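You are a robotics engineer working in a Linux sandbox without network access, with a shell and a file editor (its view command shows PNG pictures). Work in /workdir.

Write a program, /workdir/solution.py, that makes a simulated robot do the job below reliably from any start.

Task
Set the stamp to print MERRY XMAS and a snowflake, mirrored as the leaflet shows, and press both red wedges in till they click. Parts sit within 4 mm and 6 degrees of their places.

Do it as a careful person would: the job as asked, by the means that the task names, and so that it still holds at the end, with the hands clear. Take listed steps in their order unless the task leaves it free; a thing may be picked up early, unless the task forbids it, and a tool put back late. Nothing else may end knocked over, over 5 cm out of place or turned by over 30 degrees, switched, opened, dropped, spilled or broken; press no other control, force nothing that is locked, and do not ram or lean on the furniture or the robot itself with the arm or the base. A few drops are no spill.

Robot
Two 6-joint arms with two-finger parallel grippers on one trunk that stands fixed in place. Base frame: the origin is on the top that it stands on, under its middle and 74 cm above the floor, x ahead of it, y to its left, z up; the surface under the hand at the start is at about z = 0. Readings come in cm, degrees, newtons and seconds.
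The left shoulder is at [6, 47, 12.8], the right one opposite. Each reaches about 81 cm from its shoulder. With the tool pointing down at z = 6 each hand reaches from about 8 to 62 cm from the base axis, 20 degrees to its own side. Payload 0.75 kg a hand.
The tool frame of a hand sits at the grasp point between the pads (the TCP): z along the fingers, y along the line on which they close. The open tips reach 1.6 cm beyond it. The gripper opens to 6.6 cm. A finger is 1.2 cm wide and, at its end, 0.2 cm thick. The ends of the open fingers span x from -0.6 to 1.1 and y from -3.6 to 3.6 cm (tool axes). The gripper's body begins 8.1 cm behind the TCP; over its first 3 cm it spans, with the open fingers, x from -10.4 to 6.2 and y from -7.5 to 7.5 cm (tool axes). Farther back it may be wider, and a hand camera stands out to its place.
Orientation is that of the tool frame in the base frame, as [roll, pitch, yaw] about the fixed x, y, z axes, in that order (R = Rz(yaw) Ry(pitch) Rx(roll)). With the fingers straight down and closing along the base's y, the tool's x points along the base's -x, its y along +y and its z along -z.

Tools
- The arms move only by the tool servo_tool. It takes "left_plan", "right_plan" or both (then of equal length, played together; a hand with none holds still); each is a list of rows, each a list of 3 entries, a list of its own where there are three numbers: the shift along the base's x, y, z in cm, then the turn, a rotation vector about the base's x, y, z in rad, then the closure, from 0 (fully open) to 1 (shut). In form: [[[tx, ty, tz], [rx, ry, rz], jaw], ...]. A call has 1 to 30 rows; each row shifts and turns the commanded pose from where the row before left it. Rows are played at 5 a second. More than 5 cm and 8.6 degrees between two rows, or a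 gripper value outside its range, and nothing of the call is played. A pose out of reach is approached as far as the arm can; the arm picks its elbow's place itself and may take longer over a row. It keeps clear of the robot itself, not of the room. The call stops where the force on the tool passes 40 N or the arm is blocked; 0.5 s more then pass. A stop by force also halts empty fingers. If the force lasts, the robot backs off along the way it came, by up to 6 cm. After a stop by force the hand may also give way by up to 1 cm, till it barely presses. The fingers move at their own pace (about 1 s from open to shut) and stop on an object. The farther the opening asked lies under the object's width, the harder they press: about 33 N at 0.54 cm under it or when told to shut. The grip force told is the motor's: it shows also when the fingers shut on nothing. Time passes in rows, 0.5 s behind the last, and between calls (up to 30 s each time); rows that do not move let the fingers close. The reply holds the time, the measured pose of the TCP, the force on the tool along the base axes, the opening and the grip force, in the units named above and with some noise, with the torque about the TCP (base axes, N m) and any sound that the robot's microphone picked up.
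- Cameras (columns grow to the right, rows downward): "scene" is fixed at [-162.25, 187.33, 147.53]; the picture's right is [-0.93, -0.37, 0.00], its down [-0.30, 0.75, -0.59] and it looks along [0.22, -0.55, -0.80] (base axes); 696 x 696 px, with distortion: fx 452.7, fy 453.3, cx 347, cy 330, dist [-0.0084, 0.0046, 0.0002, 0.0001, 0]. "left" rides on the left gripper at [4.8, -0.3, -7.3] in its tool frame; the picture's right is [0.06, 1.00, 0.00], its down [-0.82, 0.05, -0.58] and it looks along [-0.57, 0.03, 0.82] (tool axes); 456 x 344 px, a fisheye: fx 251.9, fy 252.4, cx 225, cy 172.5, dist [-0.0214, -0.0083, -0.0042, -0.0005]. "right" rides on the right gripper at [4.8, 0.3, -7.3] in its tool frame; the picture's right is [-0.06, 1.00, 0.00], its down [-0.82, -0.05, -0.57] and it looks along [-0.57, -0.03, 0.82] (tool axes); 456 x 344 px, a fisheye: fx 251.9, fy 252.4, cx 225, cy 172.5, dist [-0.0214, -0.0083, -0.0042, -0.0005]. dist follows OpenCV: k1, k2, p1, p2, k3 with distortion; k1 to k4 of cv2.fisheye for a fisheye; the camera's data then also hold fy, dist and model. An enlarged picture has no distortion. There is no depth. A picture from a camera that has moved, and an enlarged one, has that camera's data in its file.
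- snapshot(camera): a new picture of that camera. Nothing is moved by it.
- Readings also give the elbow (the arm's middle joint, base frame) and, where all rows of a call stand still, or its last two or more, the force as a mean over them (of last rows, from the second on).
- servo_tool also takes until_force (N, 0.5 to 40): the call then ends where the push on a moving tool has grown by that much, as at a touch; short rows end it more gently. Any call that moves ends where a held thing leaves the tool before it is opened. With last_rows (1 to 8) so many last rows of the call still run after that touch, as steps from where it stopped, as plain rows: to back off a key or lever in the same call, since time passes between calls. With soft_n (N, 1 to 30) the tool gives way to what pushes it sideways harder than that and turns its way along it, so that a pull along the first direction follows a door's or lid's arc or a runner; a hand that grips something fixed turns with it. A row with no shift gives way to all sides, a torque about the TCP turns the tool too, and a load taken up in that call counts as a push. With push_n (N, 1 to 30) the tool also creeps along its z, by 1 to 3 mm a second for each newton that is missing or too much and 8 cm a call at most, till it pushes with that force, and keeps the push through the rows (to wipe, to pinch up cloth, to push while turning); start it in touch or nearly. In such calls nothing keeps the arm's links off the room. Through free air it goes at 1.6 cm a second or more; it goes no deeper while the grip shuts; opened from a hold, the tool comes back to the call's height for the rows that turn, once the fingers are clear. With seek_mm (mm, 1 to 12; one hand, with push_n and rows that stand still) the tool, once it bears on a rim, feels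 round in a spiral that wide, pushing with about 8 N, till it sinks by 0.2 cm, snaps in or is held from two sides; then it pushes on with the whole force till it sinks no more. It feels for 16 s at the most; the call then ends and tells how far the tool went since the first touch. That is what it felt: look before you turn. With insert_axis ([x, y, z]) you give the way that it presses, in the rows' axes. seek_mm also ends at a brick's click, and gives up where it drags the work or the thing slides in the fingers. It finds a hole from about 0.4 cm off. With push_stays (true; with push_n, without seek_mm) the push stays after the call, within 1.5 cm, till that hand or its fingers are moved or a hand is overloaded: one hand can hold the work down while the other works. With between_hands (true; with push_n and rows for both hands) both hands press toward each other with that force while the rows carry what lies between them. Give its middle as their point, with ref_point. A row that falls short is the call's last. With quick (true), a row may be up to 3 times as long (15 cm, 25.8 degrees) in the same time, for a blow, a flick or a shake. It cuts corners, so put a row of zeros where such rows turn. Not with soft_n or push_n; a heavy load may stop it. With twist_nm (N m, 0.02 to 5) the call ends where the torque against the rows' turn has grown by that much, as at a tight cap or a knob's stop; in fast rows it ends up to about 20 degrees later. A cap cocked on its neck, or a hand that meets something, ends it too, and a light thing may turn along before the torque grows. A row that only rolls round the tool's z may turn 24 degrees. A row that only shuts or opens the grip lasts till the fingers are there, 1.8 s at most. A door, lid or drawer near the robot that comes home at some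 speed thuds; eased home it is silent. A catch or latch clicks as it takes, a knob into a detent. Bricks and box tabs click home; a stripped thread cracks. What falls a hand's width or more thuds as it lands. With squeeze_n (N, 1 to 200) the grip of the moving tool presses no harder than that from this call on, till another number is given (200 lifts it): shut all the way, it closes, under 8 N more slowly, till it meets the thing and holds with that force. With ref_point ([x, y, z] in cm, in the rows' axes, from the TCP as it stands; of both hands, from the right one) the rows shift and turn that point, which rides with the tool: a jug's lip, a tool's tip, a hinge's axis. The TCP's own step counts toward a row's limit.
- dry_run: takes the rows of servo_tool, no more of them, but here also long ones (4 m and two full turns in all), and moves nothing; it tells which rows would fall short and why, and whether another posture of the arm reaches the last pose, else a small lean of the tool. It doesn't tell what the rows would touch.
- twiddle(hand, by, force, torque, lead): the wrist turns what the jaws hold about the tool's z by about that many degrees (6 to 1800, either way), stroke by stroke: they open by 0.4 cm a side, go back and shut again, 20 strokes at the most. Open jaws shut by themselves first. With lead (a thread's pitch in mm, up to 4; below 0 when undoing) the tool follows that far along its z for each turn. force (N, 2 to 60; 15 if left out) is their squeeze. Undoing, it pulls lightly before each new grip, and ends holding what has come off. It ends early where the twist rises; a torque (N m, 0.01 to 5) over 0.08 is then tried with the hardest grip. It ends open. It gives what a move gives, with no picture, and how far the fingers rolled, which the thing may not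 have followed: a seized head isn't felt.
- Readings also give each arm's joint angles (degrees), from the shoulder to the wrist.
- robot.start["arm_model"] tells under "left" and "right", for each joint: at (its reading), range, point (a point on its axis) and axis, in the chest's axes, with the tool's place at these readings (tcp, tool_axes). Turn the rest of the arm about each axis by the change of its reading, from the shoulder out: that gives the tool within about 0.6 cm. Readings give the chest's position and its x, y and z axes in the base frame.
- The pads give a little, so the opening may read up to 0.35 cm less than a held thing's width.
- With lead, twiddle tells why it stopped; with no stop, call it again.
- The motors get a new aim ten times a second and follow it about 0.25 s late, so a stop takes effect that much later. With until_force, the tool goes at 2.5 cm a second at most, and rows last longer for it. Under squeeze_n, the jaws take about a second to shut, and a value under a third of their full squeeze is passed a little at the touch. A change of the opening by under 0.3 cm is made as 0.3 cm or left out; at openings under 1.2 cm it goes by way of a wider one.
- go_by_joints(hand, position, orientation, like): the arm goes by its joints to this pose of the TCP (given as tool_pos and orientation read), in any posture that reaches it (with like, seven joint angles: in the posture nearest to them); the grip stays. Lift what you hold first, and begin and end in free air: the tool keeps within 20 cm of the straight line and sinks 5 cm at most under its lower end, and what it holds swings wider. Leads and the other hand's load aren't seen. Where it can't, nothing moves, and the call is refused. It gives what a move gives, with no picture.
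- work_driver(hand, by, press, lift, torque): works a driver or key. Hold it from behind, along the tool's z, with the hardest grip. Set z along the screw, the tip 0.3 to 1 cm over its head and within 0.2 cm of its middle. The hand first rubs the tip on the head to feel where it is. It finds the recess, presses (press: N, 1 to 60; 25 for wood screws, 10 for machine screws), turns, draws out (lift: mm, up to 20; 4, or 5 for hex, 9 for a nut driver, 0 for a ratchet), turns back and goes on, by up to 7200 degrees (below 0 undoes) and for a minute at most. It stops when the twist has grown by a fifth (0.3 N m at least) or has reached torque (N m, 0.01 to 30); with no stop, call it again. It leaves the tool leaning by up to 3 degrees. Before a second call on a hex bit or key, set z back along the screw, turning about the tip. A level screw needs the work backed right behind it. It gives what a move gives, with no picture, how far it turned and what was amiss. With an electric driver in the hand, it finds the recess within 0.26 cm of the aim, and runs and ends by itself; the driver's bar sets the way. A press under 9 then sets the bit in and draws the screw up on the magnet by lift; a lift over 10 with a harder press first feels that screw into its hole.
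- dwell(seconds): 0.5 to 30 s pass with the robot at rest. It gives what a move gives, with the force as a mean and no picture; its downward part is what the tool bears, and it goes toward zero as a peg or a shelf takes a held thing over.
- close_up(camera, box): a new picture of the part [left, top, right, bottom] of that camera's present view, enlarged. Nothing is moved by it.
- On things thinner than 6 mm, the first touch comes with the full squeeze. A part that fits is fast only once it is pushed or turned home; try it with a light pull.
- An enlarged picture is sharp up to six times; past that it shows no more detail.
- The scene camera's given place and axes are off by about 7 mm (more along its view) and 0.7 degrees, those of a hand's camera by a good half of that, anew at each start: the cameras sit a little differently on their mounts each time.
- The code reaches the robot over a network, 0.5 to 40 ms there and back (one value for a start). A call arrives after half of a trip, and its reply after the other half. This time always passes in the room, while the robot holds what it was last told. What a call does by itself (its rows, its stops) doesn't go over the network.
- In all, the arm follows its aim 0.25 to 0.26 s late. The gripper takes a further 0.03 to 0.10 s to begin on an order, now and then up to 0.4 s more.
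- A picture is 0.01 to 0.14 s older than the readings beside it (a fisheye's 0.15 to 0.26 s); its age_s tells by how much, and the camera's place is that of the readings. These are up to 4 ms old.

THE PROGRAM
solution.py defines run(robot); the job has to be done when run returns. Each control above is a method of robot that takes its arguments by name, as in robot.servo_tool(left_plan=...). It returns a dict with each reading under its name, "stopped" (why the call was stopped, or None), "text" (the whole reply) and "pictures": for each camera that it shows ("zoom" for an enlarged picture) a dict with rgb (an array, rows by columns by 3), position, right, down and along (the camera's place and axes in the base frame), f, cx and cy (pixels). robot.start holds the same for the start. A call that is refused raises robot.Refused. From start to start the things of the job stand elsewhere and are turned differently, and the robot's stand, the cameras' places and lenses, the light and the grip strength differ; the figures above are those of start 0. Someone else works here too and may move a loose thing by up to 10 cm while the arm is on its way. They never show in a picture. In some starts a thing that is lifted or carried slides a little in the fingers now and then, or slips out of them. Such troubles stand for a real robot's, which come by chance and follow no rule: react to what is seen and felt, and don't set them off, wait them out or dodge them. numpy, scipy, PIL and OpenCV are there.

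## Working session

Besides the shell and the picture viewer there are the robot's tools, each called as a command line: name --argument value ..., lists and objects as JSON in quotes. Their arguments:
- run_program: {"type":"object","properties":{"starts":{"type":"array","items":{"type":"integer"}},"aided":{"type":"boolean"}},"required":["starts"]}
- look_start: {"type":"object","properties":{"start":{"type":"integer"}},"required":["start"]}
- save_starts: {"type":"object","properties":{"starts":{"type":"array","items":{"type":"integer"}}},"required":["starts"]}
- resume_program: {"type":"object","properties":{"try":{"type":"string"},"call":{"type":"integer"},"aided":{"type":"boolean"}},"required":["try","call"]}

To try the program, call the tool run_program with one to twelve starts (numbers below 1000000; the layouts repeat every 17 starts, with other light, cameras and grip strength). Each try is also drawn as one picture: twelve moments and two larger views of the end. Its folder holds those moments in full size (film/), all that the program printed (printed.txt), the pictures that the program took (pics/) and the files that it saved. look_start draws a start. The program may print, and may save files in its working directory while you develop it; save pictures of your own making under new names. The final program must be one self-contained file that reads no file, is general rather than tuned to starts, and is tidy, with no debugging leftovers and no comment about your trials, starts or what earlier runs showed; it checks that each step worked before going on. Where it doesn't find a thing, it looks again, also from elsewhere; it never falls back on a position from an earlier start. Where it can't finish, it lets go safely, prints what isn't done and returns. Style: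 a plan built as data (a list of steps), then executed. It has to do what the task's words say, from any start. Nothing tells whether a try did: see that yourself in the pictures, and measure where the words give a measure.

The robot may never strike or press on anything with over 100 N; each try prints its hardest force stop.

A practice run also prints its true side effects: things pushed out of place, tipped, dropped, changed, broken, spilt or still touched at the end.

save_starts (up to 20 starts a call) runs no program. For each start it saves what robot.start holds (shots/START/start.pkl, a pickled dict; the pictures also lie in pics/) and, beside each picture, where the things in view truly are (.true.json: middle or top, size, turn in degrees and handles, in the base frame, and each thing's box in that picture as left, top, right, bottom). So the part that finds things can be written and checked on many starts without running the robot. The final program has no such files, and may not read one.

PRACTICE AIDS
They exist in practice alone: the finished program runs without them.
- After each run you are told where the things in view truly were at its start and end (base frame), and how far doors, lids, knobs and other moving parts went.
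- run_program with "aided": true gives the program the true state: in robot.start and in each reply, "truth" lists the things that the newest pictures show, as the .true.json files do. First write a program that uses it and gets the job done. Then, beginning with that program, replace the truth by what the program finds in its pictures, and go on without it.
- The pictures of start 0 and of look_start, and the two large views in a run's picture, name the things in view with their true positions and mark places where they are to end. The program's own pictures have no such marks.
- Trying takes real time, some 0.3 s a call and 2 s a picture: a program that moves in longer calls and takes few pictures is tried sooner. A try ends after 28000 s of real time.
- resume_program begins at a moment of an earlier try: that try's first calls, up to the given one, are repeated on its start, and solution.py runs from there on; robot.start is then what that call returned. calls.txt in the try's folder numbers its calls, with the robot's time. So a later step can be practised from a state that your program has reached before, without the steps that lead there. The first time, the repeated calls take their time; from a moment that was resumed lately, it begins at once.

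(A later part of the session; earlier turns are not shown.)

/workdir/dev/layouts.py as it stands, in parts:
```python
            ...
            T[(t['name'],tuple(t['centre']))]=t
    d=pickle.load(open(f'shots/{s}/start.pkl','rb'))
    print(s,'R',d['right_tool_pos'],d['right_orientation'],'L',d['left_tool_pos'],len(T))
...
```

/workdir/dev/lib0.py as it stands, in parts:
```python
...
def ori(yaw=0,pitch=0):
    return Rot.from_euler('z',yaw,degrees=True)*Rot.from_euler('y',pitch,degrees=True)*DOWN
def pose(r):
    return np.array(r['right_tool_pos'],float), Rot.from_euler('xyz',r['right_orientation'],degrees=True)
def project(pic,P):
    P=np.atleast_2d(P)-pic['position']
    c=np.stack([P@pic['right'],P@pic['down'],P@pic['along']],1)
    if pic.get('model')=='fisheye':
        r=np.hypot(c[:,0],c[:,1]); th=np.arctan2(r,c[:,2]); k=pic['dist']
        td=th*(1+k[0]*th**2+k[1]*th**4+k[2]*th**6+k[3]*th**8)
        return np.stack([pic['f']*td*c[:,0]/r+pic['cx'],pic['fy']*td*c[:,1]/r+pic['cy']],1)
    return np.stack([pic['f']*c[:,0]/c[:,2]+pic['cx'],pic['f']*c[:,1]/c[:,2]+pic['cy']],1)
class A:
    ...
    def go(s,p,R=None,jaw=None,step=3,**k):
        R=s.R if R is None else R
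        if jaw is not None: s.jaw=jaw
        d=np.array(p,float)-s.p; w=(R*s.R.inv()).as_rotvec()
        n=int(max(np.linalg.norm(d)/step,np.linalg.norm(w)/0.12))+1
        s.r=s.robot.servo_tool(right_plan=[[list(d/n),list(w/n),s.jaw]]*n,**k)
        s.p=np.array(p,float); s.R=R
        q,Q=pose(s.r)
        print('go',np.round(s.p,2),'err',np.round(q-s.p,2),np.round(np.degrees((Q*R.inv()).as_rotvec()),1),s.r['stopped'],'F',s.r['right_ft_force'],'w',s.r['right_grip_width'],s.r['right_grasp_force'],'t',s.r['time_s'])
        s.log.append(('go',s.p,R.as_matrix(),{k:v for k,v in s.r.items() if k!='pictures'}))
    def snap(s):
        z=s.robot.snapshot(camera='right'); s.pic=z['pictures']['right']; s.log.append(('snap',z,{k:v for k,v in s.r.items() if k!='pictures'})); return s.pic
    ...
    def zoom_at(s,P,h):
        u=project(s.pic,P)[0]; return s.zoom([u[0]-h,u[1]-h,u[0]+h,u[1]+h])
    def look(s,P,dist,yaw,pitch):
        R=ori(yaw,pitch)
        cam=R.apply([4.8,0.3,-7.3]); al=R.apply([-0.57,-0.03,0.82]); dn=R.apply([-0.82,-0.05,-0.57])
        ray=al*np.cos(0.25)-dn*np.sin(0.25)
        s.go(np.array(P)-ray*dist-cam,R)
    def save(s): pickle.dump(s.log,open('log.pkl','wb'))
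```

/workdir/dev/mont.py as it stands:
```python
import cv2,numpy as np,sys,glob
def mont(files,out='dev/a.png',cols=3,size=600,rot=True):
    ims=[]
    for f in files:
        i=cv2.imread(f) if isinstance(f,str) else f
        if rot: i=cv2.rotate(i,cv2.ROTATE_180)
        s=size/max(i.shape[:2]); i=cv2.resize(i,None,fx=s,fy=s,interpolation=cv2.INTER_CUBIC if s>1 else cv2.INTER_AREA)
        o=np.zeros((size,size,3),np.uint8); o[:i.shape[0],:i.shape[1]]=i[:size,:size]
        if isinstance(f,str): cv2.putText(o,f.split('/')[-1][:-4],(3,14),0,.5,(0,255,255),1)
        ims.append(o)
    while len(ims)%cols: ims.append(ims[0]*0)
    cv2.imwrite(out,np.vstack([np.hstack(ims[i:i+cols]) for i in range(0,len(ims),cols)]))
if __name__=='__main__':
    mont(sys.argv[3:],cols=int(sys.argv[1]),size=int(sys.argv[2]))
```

View /workdir/dev/a.png

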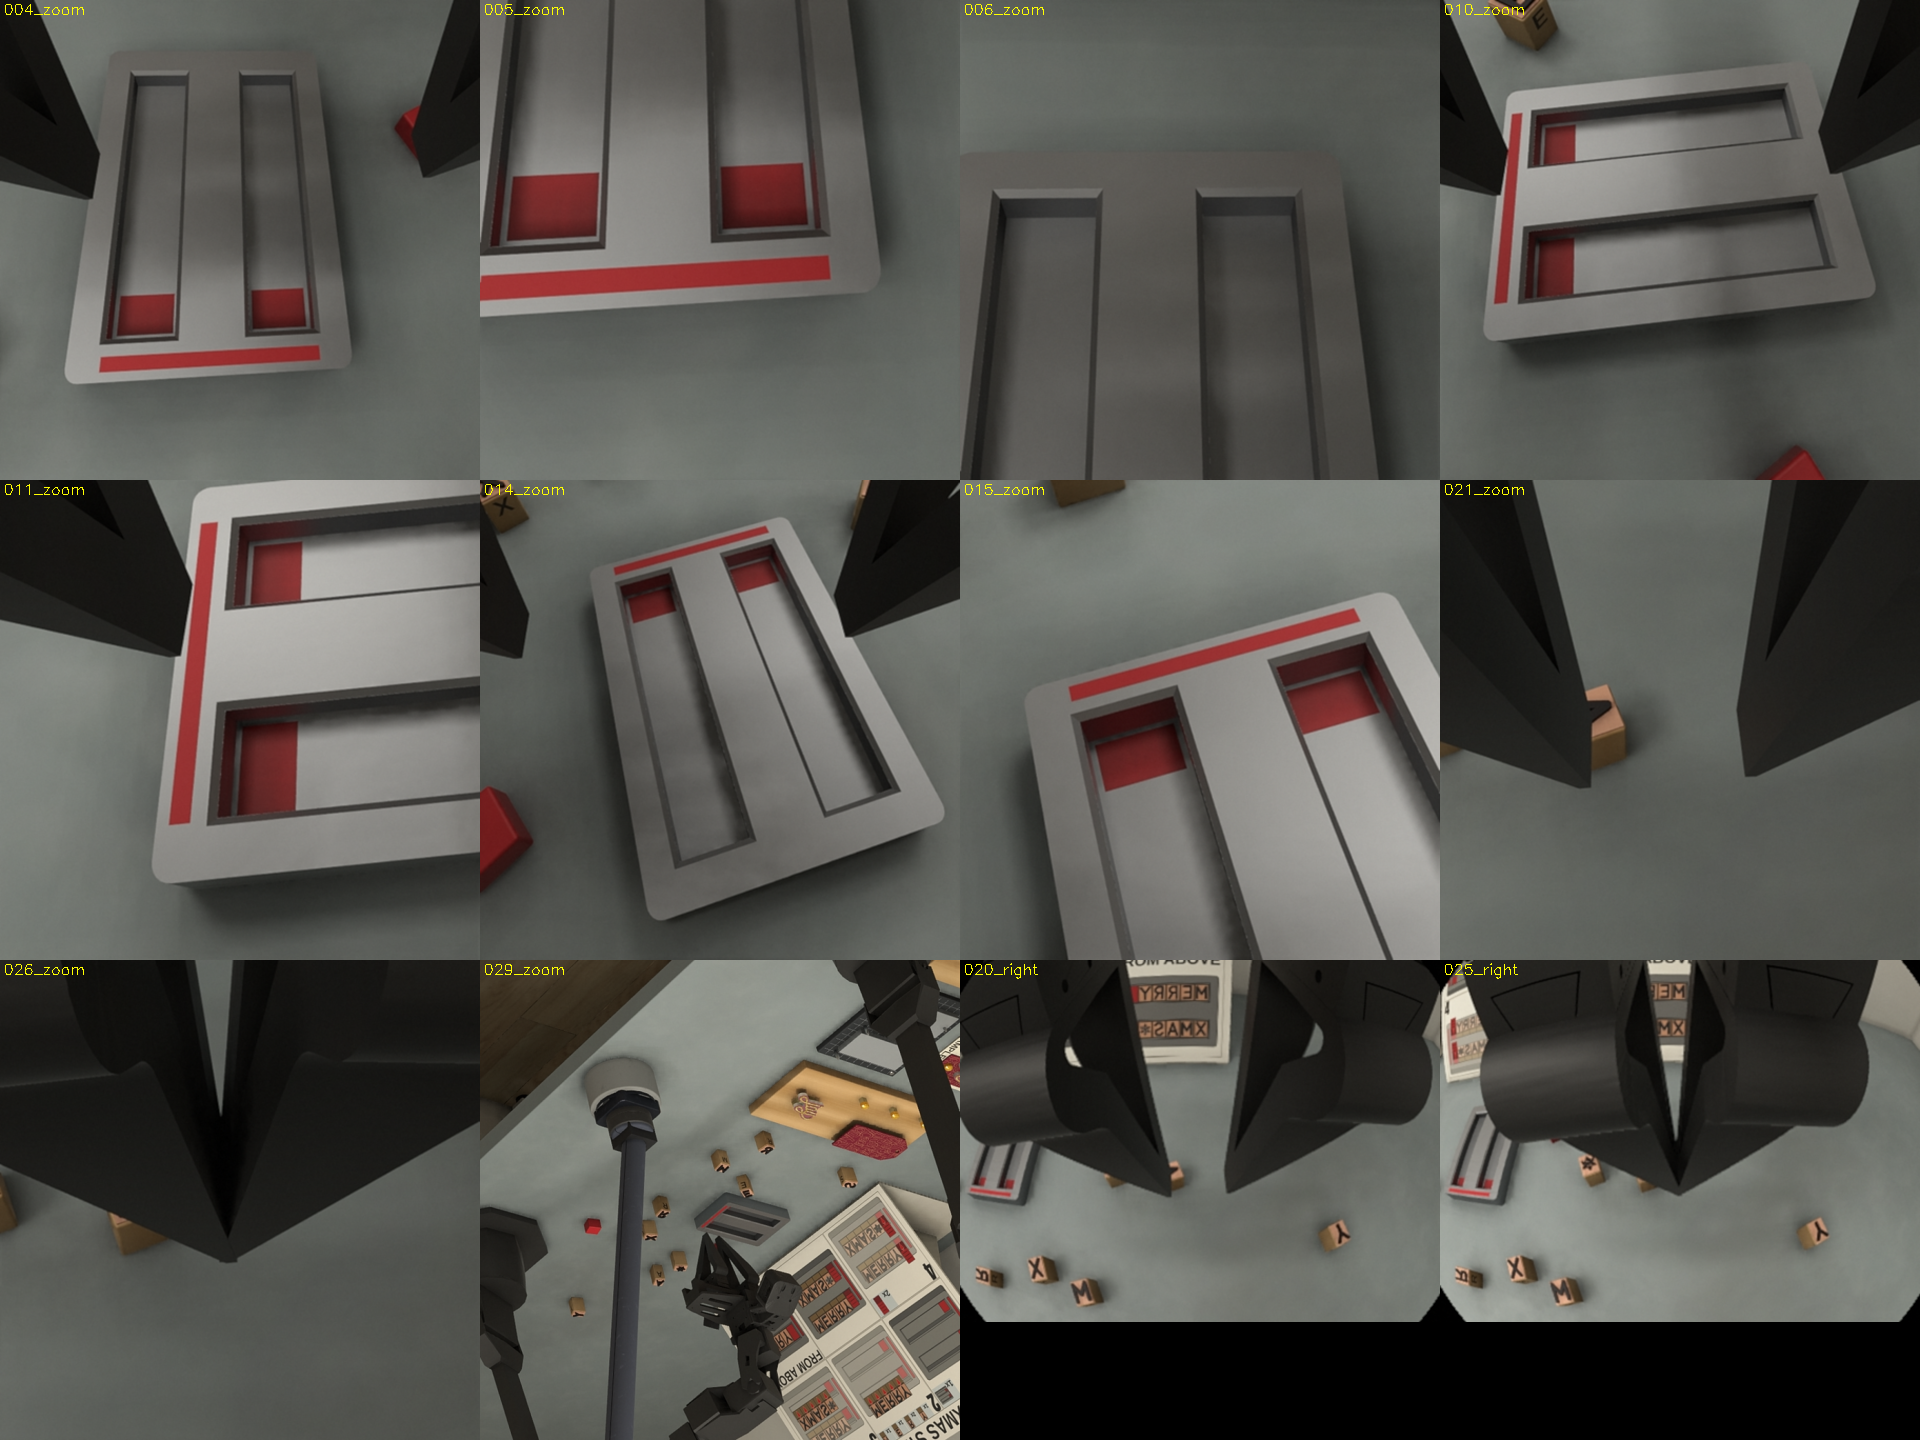

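```bash
cd /workdir; python3 - <<'E'
import pickle,cv2,numpy as np
ims=[]
for s in range(1,17):
    d=pickle.load(open(f'shots/{s}/start.pkl','rb'))
    p=d['pictures']['right']
    i=p['rgb'][:,:,::-1].copy(); cv2.putText(i,str(s),(5,330),0,.8,(0,255,255),2); ims.append(i)
    from scipy.spatial.transform import Rotation as Rot
    R=Rot.from_euler('xyz',d['right_orientation'],degrees=True)
    print(s,p['rgb'].shape,p['f'],p['fy'],p['cx'],p['cy'],p['dist'],R.inv().apply(p['position']-d['right_tool_pos']).round(2),R.inv().apply(p['along']).round(3),R.inv().apply(p['right']).round(3), d['right_grip_width'], d['arm_model']['right']['point'][0], d['chest position'])
cv2.imwrite('dev/a.png',np.vstack([np.hstack(ims[i:i+4]) for i in range(0,16,4)]))
E
```

```text
1 (344, 456, 3) 251.9 252.4 225.0 172.5 [-0.0214 -0.0083 -0.0042 -0.0005] [ 4.67  0.19 -7.37] [-0.573 -0.034  0.819] [-0.06   0.998 -0.001] 6.59 [6.0, -47.0, -4.8] [-0.01, -0.02, 12.8]
2 (344, 456, 3) 251.9 252.4 225.0 172.5 [-0.0214 -0.0083 -0.0042 -0.0005] [ 4.87  0.28 -7.33] [-0.573 -0.033  0.819] [-0.06   0.998 -0.001] 6.6 [6.0, -47.0, -4.8] [0.01, -0.01, 12.8]
3 (344, 456, 3) 251.9 252.4 225.0 172.5 [-0.0214 -0.0083 -0.0042 -0.0005] [ 4.82  0.22 -7.35] [-0.575 -0.033  0.818] [-0.059  0.998 -0.001] 6.59 [6.0, -47.0, -4.8] [-0.0, -0.02, 12.81]
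4 (344, 456, 3) 251.9 252.4 225.0 172.5 [-0.0214 -0.0083 -0.0042 -0.0005] [ 4.78  0.24 -7.35] [-0.575 -0.036  0.817] [-0.061  0.998  0.001] 6.6 [6.0, -47.0, -4.8] [0.01, -0.03, 12.8]
5 (344, 456, 3) 251.9 252.4 225.0 172.5 [-0.0214 -0.0083 -0.0042 -0.0005] [ 4.82  0.21 -7.35] [-0.575 -0.034  0.818] [-0.06   0.998 -0.   ] 6.59 [6.0, -47.0, -4.8] [0.01, 0.02, 12.8]
6 (344, 456, 3) 251.9 252.4 225.0 172.5 [-0.0214 -0.0083 -0.0042 -0.0005] [ 4.81  0.41 -7.34] [-0.575 -0.035  0.818] [-0.06   0.998  0.001] 6.6 [6.0, -47.0, -4.8] [-0.0, -0.02, 12.8]
7 (344, 456, 3) 251.9 252.4 225.0 172.5 [-0.0214 -0.0083 -0.0042 -0.0005] [ 4.78  0.39 -7.39] [-0.575 -0.035  0.817] [-0.061  0.998 -0.   ] 6.59 [6.0, -47.0, -4.8] [0.0, -0.01, 12.81]
8 (344, 456, 3) 251.9 252.4 225.0 172.5 [-0.0214 -0.0083 -0.0042 -0.0005] [ 4.74  0.39 -7.35] [-0.575 -0.035  0.818] [-0.058  0.998  0.001] 6.61 [6.0, -47.0, -4.8] [0.01, 0.0, 12.79]
9 (344, 456, 3) 251.9 252.4 225.0 172.5 [-0.0214 -0.0083 -0.0042 -0.0005] [ 4.75  0.24 -7.31] [-0.574 -0.036  0.818] [-0.06   0.998  0.001] 6.59 [6.0, -47.0, -4.8] [0.01, 0.0, 12.8]
10 (344, 456, 3) 251.9 252.4 225.0 172.5 [-0.0214 -0.0083 -0.0042 -0.0005] [ 4.66  0.23 -7.38] [-0.575 -0.036  0.818] [-0.06   0.998  0.002] 6.59 [6.0, -47.0, -4.8] [0.01, -0.01, 12.79]
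11 (344, 456, 3) 251.9 252.4 225.0 172.5 [-0.0214 -0.0083 -0.0042 -0.0005] [ 4.72  0.3  -7.34] [-0.574 -0.034  0.818] [-0.059  0.998 -0.   ] 6.6 [6.0, -47.0, -4.8] [0.0, -0.01, 12.82]
12 (344, 456, 3) 251.9 252.4 225.0 172.5 [-0.0214 -0.0083 -0.0042 -0.0005] [ 4.74  0.21 -7.36] [-0.572 -0.035  0.82 ] [-0.06   0.998  0.   ] 6.59 [6.0, -47.0, -4.8] [-0.0, -0.0, 12.81]
13 (344, 456, 3) 251.9 252.4 225.0 172.5 [-0.0214 -0.0083 -0.0042 -0.0005] [ 4.7   0.25 -7.37] [-0.574 -0.034  0.818] [-0.061  0.998 -0.001] 6.6 [6.0, -47.0, -4.8] [0.0, -0.0, 12.8]
14 (344, 456, 3) 251.9 252.4 225.0 172.5 [-0.0214 -0.0083 -0.0042 -0.0005] [ 4.73  0.38 -7.34] [-0.575 -0.035  0.818] [-0.062  0.998 -0.001] 6.6 [6.0, -47.0, -4.8] [-0.0, -0.01, 12.8]
15 (344, 456, 3) 251.9 252.4 225.0 172.5 [-0.0214 -0.0083 -0.0042 -0.0005] [ 4.69  0.27 -7.35] [-0.574 -0.035  0.818] [-0.058  0.998  0.002] 6.6 [6.0, -47.0, -4.8] [-0.0, -0.01, 12.81]
16 (344, 456, 3) 251.9 252.4 225.0 172.5 [-0.0214 -0.0083 -0.0042 -0.0005] [ 4.57  0.35 -7.12] [-0.574 -0.036  0.818] [-0.06   0.998  0.002] 6.6 [6.0, -47.0, -4.8] [0.02, -0.0, 12.79]
```

View /workdir/dev/a.png

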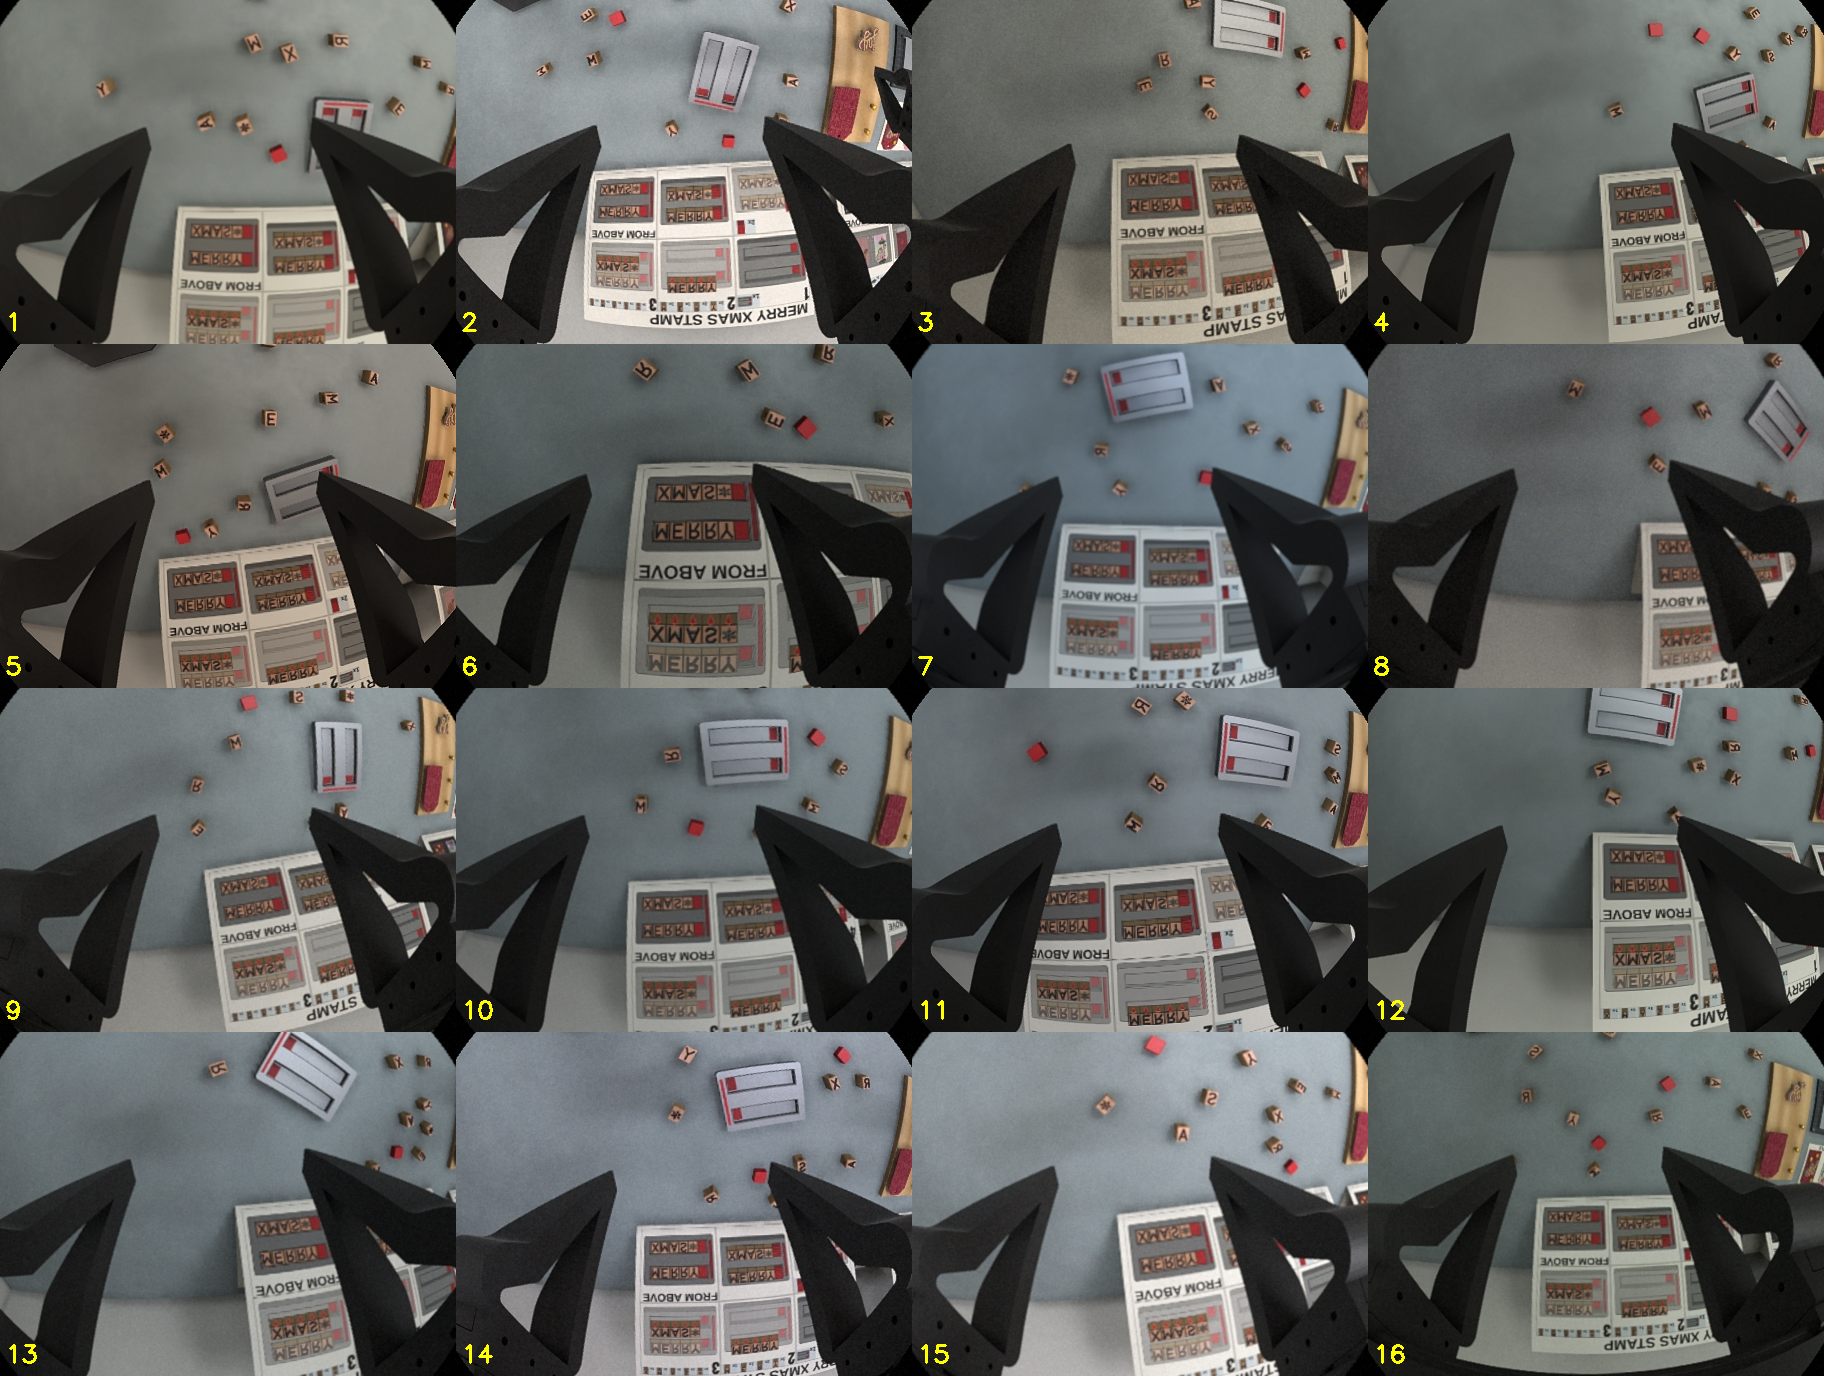

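```bash
cd /workdir; cat > dev/geo.py <<'E'
import numpy as np, cv2, pickle
from scipy.spatial.transform import Rotation as Rot
from scipy.ndimage import map_coordinates, gaussian_filter
from scipy.optimize import least_squares
def T(R=np.eye(3),p=(0,0,0)):
    M=np.eye(4); M[:3,:3]=R; M[:3,3]=p; return M
def expT(v): return T(Rot.from_rotvec(v[3:]).as_matrix(),v[:3])
def logT(M): return np.r_[M[:3,3],Rot.from_matrix(M[:3,:3]).as_rotvec()]
def app(M,P): return np.asarray(P)@M[:3,:3].T+M[:3,3]
inv=np.linalg.inv
def camT(pic):
    R=np.stack([pic['right'],pic['down'],pic['along']],1); u,_,v=np.linalg.svd(R); return T(u@v,pic['position'])
def proj(pic,c):
    if pic.get('model')=='fisheye':
        r=np.hypot(c[...,0],c[...,1])+1e-12; th=np.arctan2(r,c[...,2]); k=pic['dist']
        td=th*(1+k[0]*th**2+k[1]*th**4+k[2]*th**6+k[3]*th**8)
        return np.stack([pic['f']*td*c[...,0]/r+pic['cx'],pic['fy']*td*c[...,1]/r+pic['cy']],-1)
    return np.stack([pic['f']*c[...,0]/c[...,2]+pic['cx'],pic['f']*c[...,1]/c[...,2]+pic['cy']],-1)
def rays(pic,u):
    u=np.asarray(u,float)
    x=(u[...,0]-pic['cx'])/pic['f']; y=(u[...,1]-pic['cy'])/pic.get('fy',pic['f'])
    if pic.get('model')=='fisheye':
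        td=np.hypot(x,y)+1e-12; th=td.copy(); k=pic['dist']
        for _ in range(8): th=td/(1+k[0]*th**2+k[1]*th**4+k[2]*th**6+k[3]*th**8)
        return np.stack([np.sin(th)*x/td,np.sin(th)*y/td,np.cos(th)],-1)
    d=np.stack([x,y,np.ones_like(x)],-1); return d/np.linalg.norm(d,axis=-1,keepdims=True)
def toolT(r,h='right'):
    return T(Rot.from_euler('xyz',r[h+'_orientation'],degrees=True).as_matrix(),r[h+'_tool_pos'])
def pics(run,kind):
    L=pickle.load(open(f'runs/{run}/log.pkl','rb'))
    return [(list(e[1]['pictures'].values())[0],e[2]) for e in L if e[0]==kind]
def rectify(pic,M,x0,x1,y0,y1,z,s):
    "M: object->camera"
    X,Y=np.meshgrid(np.arange(x0,x1,1/s),np.arange(y1,y0,-1/s))
    u=proj(pic,app(M,np.stack([X,Y,np.full_like(X,z)],-1))).astype(np.float32)
    return cv2.remap(pic['rgb'],u[...,0],u[...,1],cv2.INTER_CUBIC)
E
cat > dev/h1.py <<'E'
import sys; sys.path.insert(0,'dev')
from geo import *
Z=pics('005_start1','zoom')
# points read off the montage (480 px, turned by 180): bar corners, chamfer outer corners
def un(p,ox,oy): return 455-(np.array(p,float)-[ox,oy])*456/480
views={0:un([[101,358],[319,345],[320,359],[100,372],[100,344],[179,339],[245,336],[319,332],[131,72],[190,71],[239,71],[296,71],[120,296],[174,294],[252,290],[303,289]],0,0),
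 3:un([[1522,113],[1507,302],[1494,304],[1512,114],[1531,112],[1527,168],[1524,227],[1518,303],[1787,83],[1802,138],[1818,194],[1837,267],[1575,125],[1575,161],[1574,238],[1573,292]],1440,0),
 5:un([[769,532],[615,574],[613,568],[767,526],[774,539],[720,554],[673,568],[615,583],[901,791],[826,816],[756,840],[675,868],[779,582],[737,593],[676,611],[633,622]],480,480)}
def model(g):
    bx0,bx1,by,gx0,gx1,y0,y1,px,p0,p1,fz=g
    return np.array([[bx1,by,1.6],[bx1,-by,1.6],[bx0,-by,1.6],[bx0,by,1.6],[gx0,y1,1.6],[gx0,y0,1.6],[gx0,-y0,1.6],[gx0,-y1,1.6],[gx1,y1,1.6],[gx1,y0,1.6],[gx1,-y0,1.6],[gx1,-y1,1.6],[px,p1,fz],[px,p0,fz],[px,-p0,fz],[px,-p1,fz]])
g0=np.array([-5.6,-5.2,3.3,-4.95,4.95,1,3.35,-3.4,1.3,3.1,0.6])
H=T(Rot.from_euler('z',1,degrees=True).as_matrix(),[38,-21.6,0])
M0={k:inv(camT(Z[k][0]))@H for k in views}
def res(v):
    r=[]
    for i,k in enumerate(views):
        e=proj(Z[k][0],app(M0[k]@expT(v[11+6*i:17+6*i]),model(v[:11])))-views[k]
        e[12:]*=0.3
        r.append(e.ravel())
    return np.concatenate(r+[[100*(v[3]+4.95),100*(v[4]-4.95)]])
s=least_squares(res,np.r_[g0,np.zeros(18)],loss='soft_l1')
print(s.x[:11].round(3),np.abs(s.fun).mean())
out=[];Ms={}
for i,k in enumerate(views):
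    M=M0[k]@expT(s.x[11+6*i:17+6*i]); Ms[k]=M
    true=H@inv(M); rd=camT(Z[k][0])
    print(k,'cam err',(true[:3,3]-rd[:3,3]).round(2),np.degrees(Rot.from_matrix(true[:3,:3]@rd[:3,:3].T).as_rotvec()).round(1))
    im=rectify(Z[k][0],M,-6.5,6.5,-5,5,1.6,70)
    for x in range(-6,7): cv2.line(im,(int((x+6.5)*70),0),(int((x+6.5)*70),12),(0,255,0))
    cv2.rectangle(im,(int(0.6*70),int(0.7*70)),(int(12.4*70),int(9.3*70)),(255,255,0),1)
    out.append(im[:,:,::-1])
pickle.dump(Ms,open('dev/Ms.pkl','wb'))
cv2.imwrite('dev/a.png',np.hstack(out[1:]))
E
python3 dev/h1.py
```

```text
[-5.699 -5.326  3.343 -4.95   4.95   1.04   3.404 -3.491  1.35   3.116
  0.65 ] 0.31926389599403376
0 cam err [-1.02 -0.5   0.76] [-3.2 -0.5  1.9]
3 cam err [ 0.42 -0.1   0.3 ] [-2.6  0.9 -0.7]
5 cam err [ 0.44 -0.14 -0.02] [-3.   1.6 -0.7]
```

View /workdir/dev/a.png

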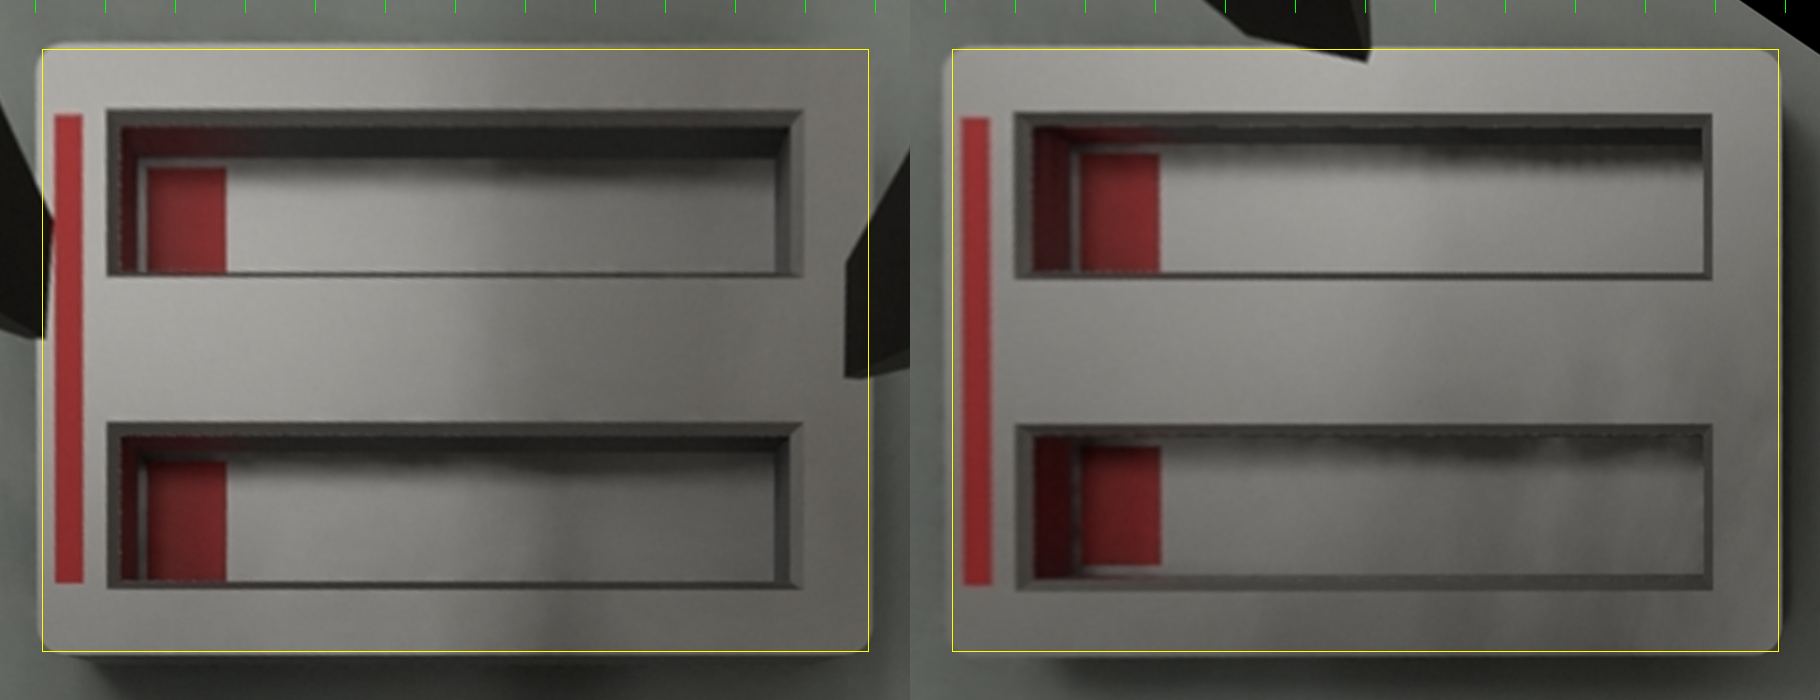

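```bash
cd /workdir; cat >> dev/geo.py <<'E'
def samples(segs,n=14,m=0.12):
    segs=np.asarray(segs,float); t=np.linspace(m,1-m,n)[None,:,None]
    P=segs[:,None,0]*(1-t)+segs[:,None,1]*t
    D=np.repeat((segs[:,1]-segs[:,0])[:,None],n,1); D=D/np.linalg.norm(D,axis=2,keepdims=True)
    return P.reshape(-1,3),D.reshape(-1,3)
def find_edges(pic,M,P,D,rng,thr=2.0):
    im=pic.setdefault('sm',gaussian_filter(pic['rgb'].astype(np.float32),(0.7,0.7,0)))
    u=proj(pic,app(M,P)); t=proj(pic,app(M,P+0.01*D))-u; t/=np.linalg.norm(t,axis=1,keepdims=True); n=np.stack([-t[:,1],t[:,0]],1)
    s=np.arange(-rng-1,rng+1.01,0.25); a=np.arange(-2,2.1,1)
    q=u[:,None,None]+n[:,None,None]*s[None,:,None,None]+t[:,None,None]*a[None,None,:,None]
    pr=np.stack([map_coordinates(im[:,:,c],[q[...,1],q[...,0]],order=1,mode='nearest').mean(2) for c in range(3)],-1)
    g=np.linalg.norm(pr[:,4:]-pr[:,:-4],axis=2); s=s[2:-2]
    g=gaussian_filter(g,(0,1.5))
    pk=(g[:,1:-1]>=g[:,:-2])&(g[:,1:-1]>g[:,2:])
    sc=np.where(pk,g[:,1:-1]*np.exp(-0.5*(s[1:-1]/(0.7*rng))**2),0); k=sc.argmax(1)+1; i=np.arange(len(P))
    a,b,c=g[i,k-1],g[i,k],g[i,k+1]; off=s[k]+0.25*0.5*(a-c)/np.minimum(a-2*b+c,-1e-9)
    h,w=im.shape[:2]
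    ok=(sc.max(1)>0)&(b>thr)&(u[:,0]>4)&(u[:,0]<w-5)&(u[:,1]>4)&(u[:,1]<h-5)
    return u+n*off[:,None],n,ok,b
E
cat > dev/h2.py <<'E'
import sys; sys.path.insert(0,'dev')
from geo import *
Z=pics('005_start1','zoom'); Ms=pickle.load(open('dev/Ms.pkl','rb'))
for k,j in ((1,0),(2,0),(4,3),(6,5)): Ms[k]=Ms[j]
for k in Ms: Ms[k]=Ms[k].copy(); Ms[k][:3,3]=(Ms[k][:3,3]+Ms[k][:3,2]*1.6)*0.988-Ms[k][:3,2]*1.6
names='X Y bx0 bx1 by gx0 gx1 yc hw cw cd fz px0 px1 pw'.split()
g=np.array([5.9,4.3,-5.63,-5.26,3.3,-4.89,4.89,2.2,1.17,.15,.15,.6,-4.6,-3.45,.9])
def rect(x0,x1,y0,y1,z): return [[[x0,y0,z],[x1,y0,z]],[[x1,y0,z],[x1,y1,z]],[[x1,y1,z],[x0,y1,z]],[[x0,y1,z],[x0,y0,z]]]
def model(g):
    X,Y,bx0,bx1,by,gx0,gx1,yc,hw,cw,cd,fz,px0,px1,pw=g
    S=rect(-X,X,-Y,Y,1.6)+rect(bx0,bx1,-by,by,1.6)
    for y in (yc,-yc):
        S+=rect(gx0,gx1,y-hw,y+hw,1.6)+rect(gx0+cw,gx1-cw,y-hw+cw,y+hw-cw,1.6-cd)+rect(gx0+cw,gx1-cw,y-hw+cw,y+hw-cw,fz)+rect(px0,px1,y-pw,y+pw,fz)
    return samples(S)
def visible(g,M):
    P,D=model(g); c=inv(M)[:3,3]; X,Y,bx0,bx1,by,gx0,gx1,yc,hw,cw,cd,fz,px0,px1,pw=g
    v=np.ones(len(P),bool)
    for z,m in ((1.6,0),(1.6-cd,cw)):
        Q=P+(c-P)*((z-P[:,2])/(c[2]-P[:,2]))[:,None]
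        v&=(P[:,2]>z-1e-6)|((Q[:,0]>gx0+m+.08)&(Q[:,0]<gx1-m-.08)&(abs(abs(Q[:,1])-yc)<hw-m-.08))
    return v
K=list(Ms); fixed=[7]
for it,rng in enumerate((4,3,2,2,1.5)):
    P,D=model(g); O={}
    for k in K:
        u,n,ok,b=find_edges(Z[k][0],Ms[k],P,D,rng); O[k]=(u,n,ok&visible(g,Ms[k]))
    def res(v):
        P,_=model(v[:15]); r=[]
        for i,k in enumerate(K):
            u,n,ok=O[k]; r.append(((proj(Z[k][0],app(Ms[k]@expT(v[15+6*i:21+6*i]),P))-u)*n).sum(1)[ok])
        return np.concatenate(r+[[1000*(v[7]-2.2)]])
    s=least_squares(res,np.r_[g,np.zeros(6*len(K))],loss='cauchy',f_scale=0.4)
    g=s.x[:15]
    for i,k in enumerate(K): Ms[k]=Ms[k]@expT(s.x[15+6*i:21+6*i])
    print(dict(zip(names,g.round(3).tolist())),np.median(abs(s.fun)),len(s.fun))
H=T(Rot.from_euler('z',1,degrees=True).as_matrix(),[38,-21.6,0])
for k in sorted(K):
    true=H@inv(Ms[k]); rd=camT(Z[k][0])
    print(k,'cam err',(true[:3,3]-rd[:3,3]).round(2),np.degrees(Rot.from_matrix(true[:3,:3]@rd[:3,:3].T).as_rotvec()).round(2))
E
python3 dev/h2.py
```

```text
{'X': 5.911, 'Y': 4.308, 'bx0': -5.657, 'bx1': -5.257, 'by': 3.302, 'gx0': -4.93, 'gx1': 4.93, 'yc': 2.2, 'hw': 1.185, 'cw': 0.147, 'cd': 0.168, 'fz': 0.602, 'px0': -4.652, 'px1': -3.455, 'pw': 0.9} 0.08766803403793827 2470
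{'X': 5.91, 'Y': 4.308, 'bx0': -5.658, 'bx1': -5.259, 'by': 3.301, 'gx0': -4.932, 'gx1': 4.929, 'yc': 2.2, 'hw': 1.185, 'cw': 0.146, 'cd': 0.172, 'fz': 0.599, 'px0': -4.656, 'px1': -3.457, 'pw': 0.901} 0.0780831553256281 2441
{'X': 5.91, 'Y': 4.307, 'bx0': -5.658, 'bx1': -5.258, 'by': 3.301, 'gx0': -4.931, 'gx1': 4.929, 'yc': 2.2, 'hw': 1.185, 'cw': 0.145, 'cd': 0.172, 'fz': 0.598, 'px0': -4.656, 'px1': -3.457, 'pw': 0.901} 0.07261490746481579 2426
{'X': 5.91, 'Y': 4.307, 'bx0': -5.658, 'bx1': -5.258, 'by': 3.301, 'gx0': -4.931, 'gx1': 4.929, 'yc': 2.2, 'hw': 1.185, 'cw': 0.145, 'cd': 0.173, 'fz': 0.598, 'px0': -4.657, 'px1': -3.457, 'pw': 0.9} 0.0717172706362809 2426
{'X': 5.909, 'Y': 4.307, 'bx0': -5.657, 'bx1': -5.258, 'by': 3.301, 'gx0': -4.931, 'gx1': 4.929, 'yc': 2.2, 'hw': 1.185, 'cw': 0.145, 'cd': 0.173, 'fz': 0.598, 'px0': -4.656, 'px1': -3.457, 'pw': 0.9} 0.07101440276287527 2411
0 cam err [-1.01 -0.51  0.5 ] [-3.2  -0.69  1.92]
1 cam err [-0.88 -0.51  0.33] [-3.22 -0.39  1.83]
2 cam err [-0.78 -0.5   0.3 ] [-3.22 -0.73  1.82]
3 cam err [0.37 0.05 0.16] [-2.93  0.7  -0.73]
4 cam err [0.41 0.03 0.13] [-2.86  0.64 -0.05]
5 cam err [ 0.27 -0.02 -0.09] [-3.27  1.15 -0.7 ]
6 cam err [ 0.22 -0.02 -0.1 ] [-3.24  1.01 -0.71]
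```

```bash
cd /workdir
cat dev/lib0.py > solution.py; cat >> solution.py <<'E'
def run(robot):
    a=A(robot)
    things={(t['name'],tuple(t['centre'])):t for t in robot.start['truth']} if isinstance(robot.start['truth'],list) else None
    print(type(robot.start['truth']))
    B=[t for t in things.values() if 'block' in t['name']]
    B.sort(key=lambda t:t['centre'][1])
    for t in B:
        P=np.array(t['centre'])+[0,0,0.4]
        for k in range(2):
            y=(t['yaw']+90*k+90)%180-90
            if P[0]>40: y=180 if k==0 else 100
            a.look(P,15,y,0 if k==0 else 12); a.go(a.p); a.snap(); a.zoom_at(P,40)
    # silhouettes
    P=np.array([28,-28,24.]); v=P-[-162.25,187.33,147.53]; v/=np.linalg.norm(v)
    z=np.array([0,0,-1.]); z-=v*(z@v); z/=np.linalg.norm(z)
    a.go([28,-20,20],ori(60,0))
    for y in (v,np.cross(z,v)):
        R=Rot.from_matrix(np.stack([np.cross(y,z),y,z],1))
        if (R*a.R.inv()).magnitude()>2: R=R*Rot.from_euler('z',180,degrees=True)
        for jaw in (0,0.6):
            a.go(P,R,jaw); a.go(P)
            s=robot.start['pictures']['scene']; u=project(s,P-z*7)[0]
            q=robot.close_up(camera='scene',box=[u[0]-45,max(u[1]-45,0),u[0]+45,max(u[1]-45,0)+90]); a.log.append(('scene',q,a.r))
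    a.save()
E
```

```text
(no output)
```

run_program --starts '[1]' --aided true

```text
start 1: the program ran to its end; ended at 81 s after 93 calls; force stops 0; side effects: none; picture: runs/006_start1/film.png
truly, at the start (base frame, cm): type holder middle [38.0, -21.6, 0.8], turned 1.0 degrees; letter m block middle [24.6, -9.4, 1.3], turned -174.0 degrees; letter e block middle [32.1, -13.2, 1.3], turned -124.0 degrees; letter r block middle [27.5, -2.5, 1.3], turned -5.0 degrees; letter r block middle [24.1, -23.6, 1.3], turned -174.0 degrees; letter y block middle [29.5, -54.3, 1.3], turned 107.0 degrees; letter x block middle [26.3, -30.0, 1.3], turned -68.0 degrees; letter m block middle [25.2, -34.2, 1.3], turned -68.0 degrees; letter a block middle [35.4, -40.4, 1.3], turned -159.0 degrees; letter s block middle [44.5, -4.5, 1.3], turned -74.0 degrees; snowflake block middle [35.9, -35.4, 1.3], turned -66.0 degrees; red wedge middle [40.6, -30.6, 0.7], turned 28.0 degrees; red wedge middle [18.4, -33.6, 0.7], turned 105.0 degrees; thick rainbow tag middle [40.5, 49.3, 2.3], turned -90.0 degrees; rainbow trimmings board middle [34.0, 46.0, 1.1], turned -90.0 degrees; sample card middle [43.5, 27.5, 0.5], turned -90.0 degrees
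truly, at the end (base frame, cm): type holder middle [38.0, -21.6, 0.8], turned 1.0 degrees; letter m block middle [24.6, -9.4, 1.3], turned -174.0 degrees; letter e block middle [32.1, -13.2, 1.3], turned -124.0 degrees; letter r block middle [27.5, -2.5, 1.3], turned -5.0 degrees; letter r block middle [24.1, -23.6, 1.3], turned -174.0 degrees; letter y block middle [29.5, -54.3, 1.3], turned 107.0 degrees; letter x block middle [26.3, -30.0, 1.3], turned -68.0 degrees; letter m block middle [25.2, -34.2, 1.3], turned -68.0 degrees; letter a block middle [35.4, -40.4, 1.3], turned -159.0 degrees; letter s block middle [44.5, -4.5, 1.3], turned -74.0 degrees; snowflake block middle [35.9, -35.4, 1.3], turned -66.0 degrees; red wedge middle [40.6, -30.6, 0.7], turned 28.0 degrees; red wedge middle [18.4, -33.6, 0.7], turned 105.0 degrees; thick rainbow tag middle [40.5, 49.3, 2.3], turned -90.0 degrees; rainbow trimmings board middle [34.0, 46.0, 1.1], turned -90.0 degrees; sample card middle [43.5, 27.5, 0.5], turned -90.0 degrees
.7
go [24.17 -9.5   8.43] err [ 0.12 -0.05 -0.54] [-1.2  0.3 -0.6] None F [2.1, 4.5, -0.4] w 6.59 0.1 t 54.4
5.18 times; it has an f, cx and cy of its own
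go [ 24.65 -10.37   8.38] err [-0.09  0.05 -0.36] [-2.   0.1  0.8] None F [2.8, 3.7, -1.0] w 6.59 0.2 t 57.7
go [ 24.65 -10.37   8.38] err [-0.1   0.05 -0.37] [-2.   0.1  0.7] None F [2.3, 4.3, -0.6] w 6.59 0.1 t 58.5
5.14 times; it has an f, cx and cy of its own
go [44.94 -4.45  8.43] err [-12.46  -3.9   -0.24] [ 4.8 -3.5 58.2] None F [-3.7, -4.1, -1.2] w 6.59 0.1 t 60.4
go [44.94 -4.45  8.43] err [-12.45  -3.89  -0.24] [ 4.8 -3.5 58.1] None F [-3.1, -4.0, -0.4] w 6.59 0.1 t 61.1
2.83 times; it has an f, cx and cy of its own
go [44.38 -3.54  8.38] err [-11.88  -4.8   -0.18] [  4.7   8.  138.1] None F [-1.1, -2.7, -0.9] w 6.59 0.0 t 61.9
go [44.38 -3.54  8.38] err [-11.87  -4.79  -0.18] [  4.7   8.  138.1] None F [-1.5, -3.6, -0.4] w 6.59 0.0 t 62.6
2.84 times; it has an f, cx and cy of its own
go [27.06 -2.51  8.43] err [ 5.55 -5.88 -0.22] [   4.2    5.6 -117.1] None F [-2.9, -2.4, -0.8] w 6.59 0.0 t 63.3
go [27.06 -2.51  8.43] err [ 5.56 -5.87 -0.21] [   4.3    5.6 -117.2] None F [-1.8, -2.8, -0.2] w 6.59 0.0 t 64.0
3.57 times; it has an f, cx and cy of its own
go [27.63 -1.54  8.38] err [ 5.79 -5.94 -0.22] [ -10.3  -18.9 -116.6] None F [-3.2, -6.4, -0.7] w 6.59 0.1 t 67.4
go [27.63 -1.54  8.38] err [ 5.85 -5.96 -0.21] [ -10.2  -19.1 -116.5] None F [-3.5, -5.1, -0.4] w 6.59 0.1 t 68.1
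4.47 times; it has an f, cx and cy of its own
go [ 28. -20.  20.] err [ 6.08 -5.38 -0.2 ] [  -5.1    7.7 -117.5] None F [3.5, 3.6, 1.2] w 6.59 0.0 t 70.2
go [ 28. -28.  24.] err [ 5.98 -5.54 -0.35] [ -33.2   43.5 -105.2] None F [-1.1, 0.4, -1.9] w 6.59 0.0 t 71.8
go [ 28. -28.  24.] err [ 5.94 -5.46 -0.31] [ -33.1   43.7 -105.1] None F [-1.4, 0.1, -2.3] w 6.59 0.0 t 72.5
go [ 28. -28.  24.] err [ 5.97 -5.49 -0.26] [ -32.8   44.  -105. ] None F [-0.1, 0.2, -0.8] w 2.59 0.1 t 73.8
go [ 28. -28.  24.] err [ 5.97 -5.51 -0.23] [ -32.8   44.  -105. ] None F [0.4, 0.8, -0.4] w 2.59 0.1 t 74.5
go [ 28. -28.  24.] err [ 5.86 -5.78  0.  ] [ -41.1   34.5 -106.4] None F [-2.5, -0.7, -1.5] w 6.59 0.0 t 77.9
go [ 28. -28.  24.] err [ 5.87 -5.79  0.  ] [ -41.    34.4 -106.2] None F [-2.2, -0.3, -1.0] w 6.59 0.0 t 78.6
go [ 28. -28.  24.] err [ 5.89 -5.79  0.02] [ -40.9   34.4 -106.3] None F [-1.7, -0.9, -2.1] w 2.59 0.0 t 79.9
go [ 28. -28.  24.] err [ 5.89 -5.78  0.03] [ -40.9   34.4 -106.3] None F [-3.0, -1.2, -1.5] w 2.59 0.1 t 80.7
```

```bash
cd /workdir; python3 dev/mont.py 6 320 runs/006_start1/pics/*zoom.png
```

```text
(no output)
```

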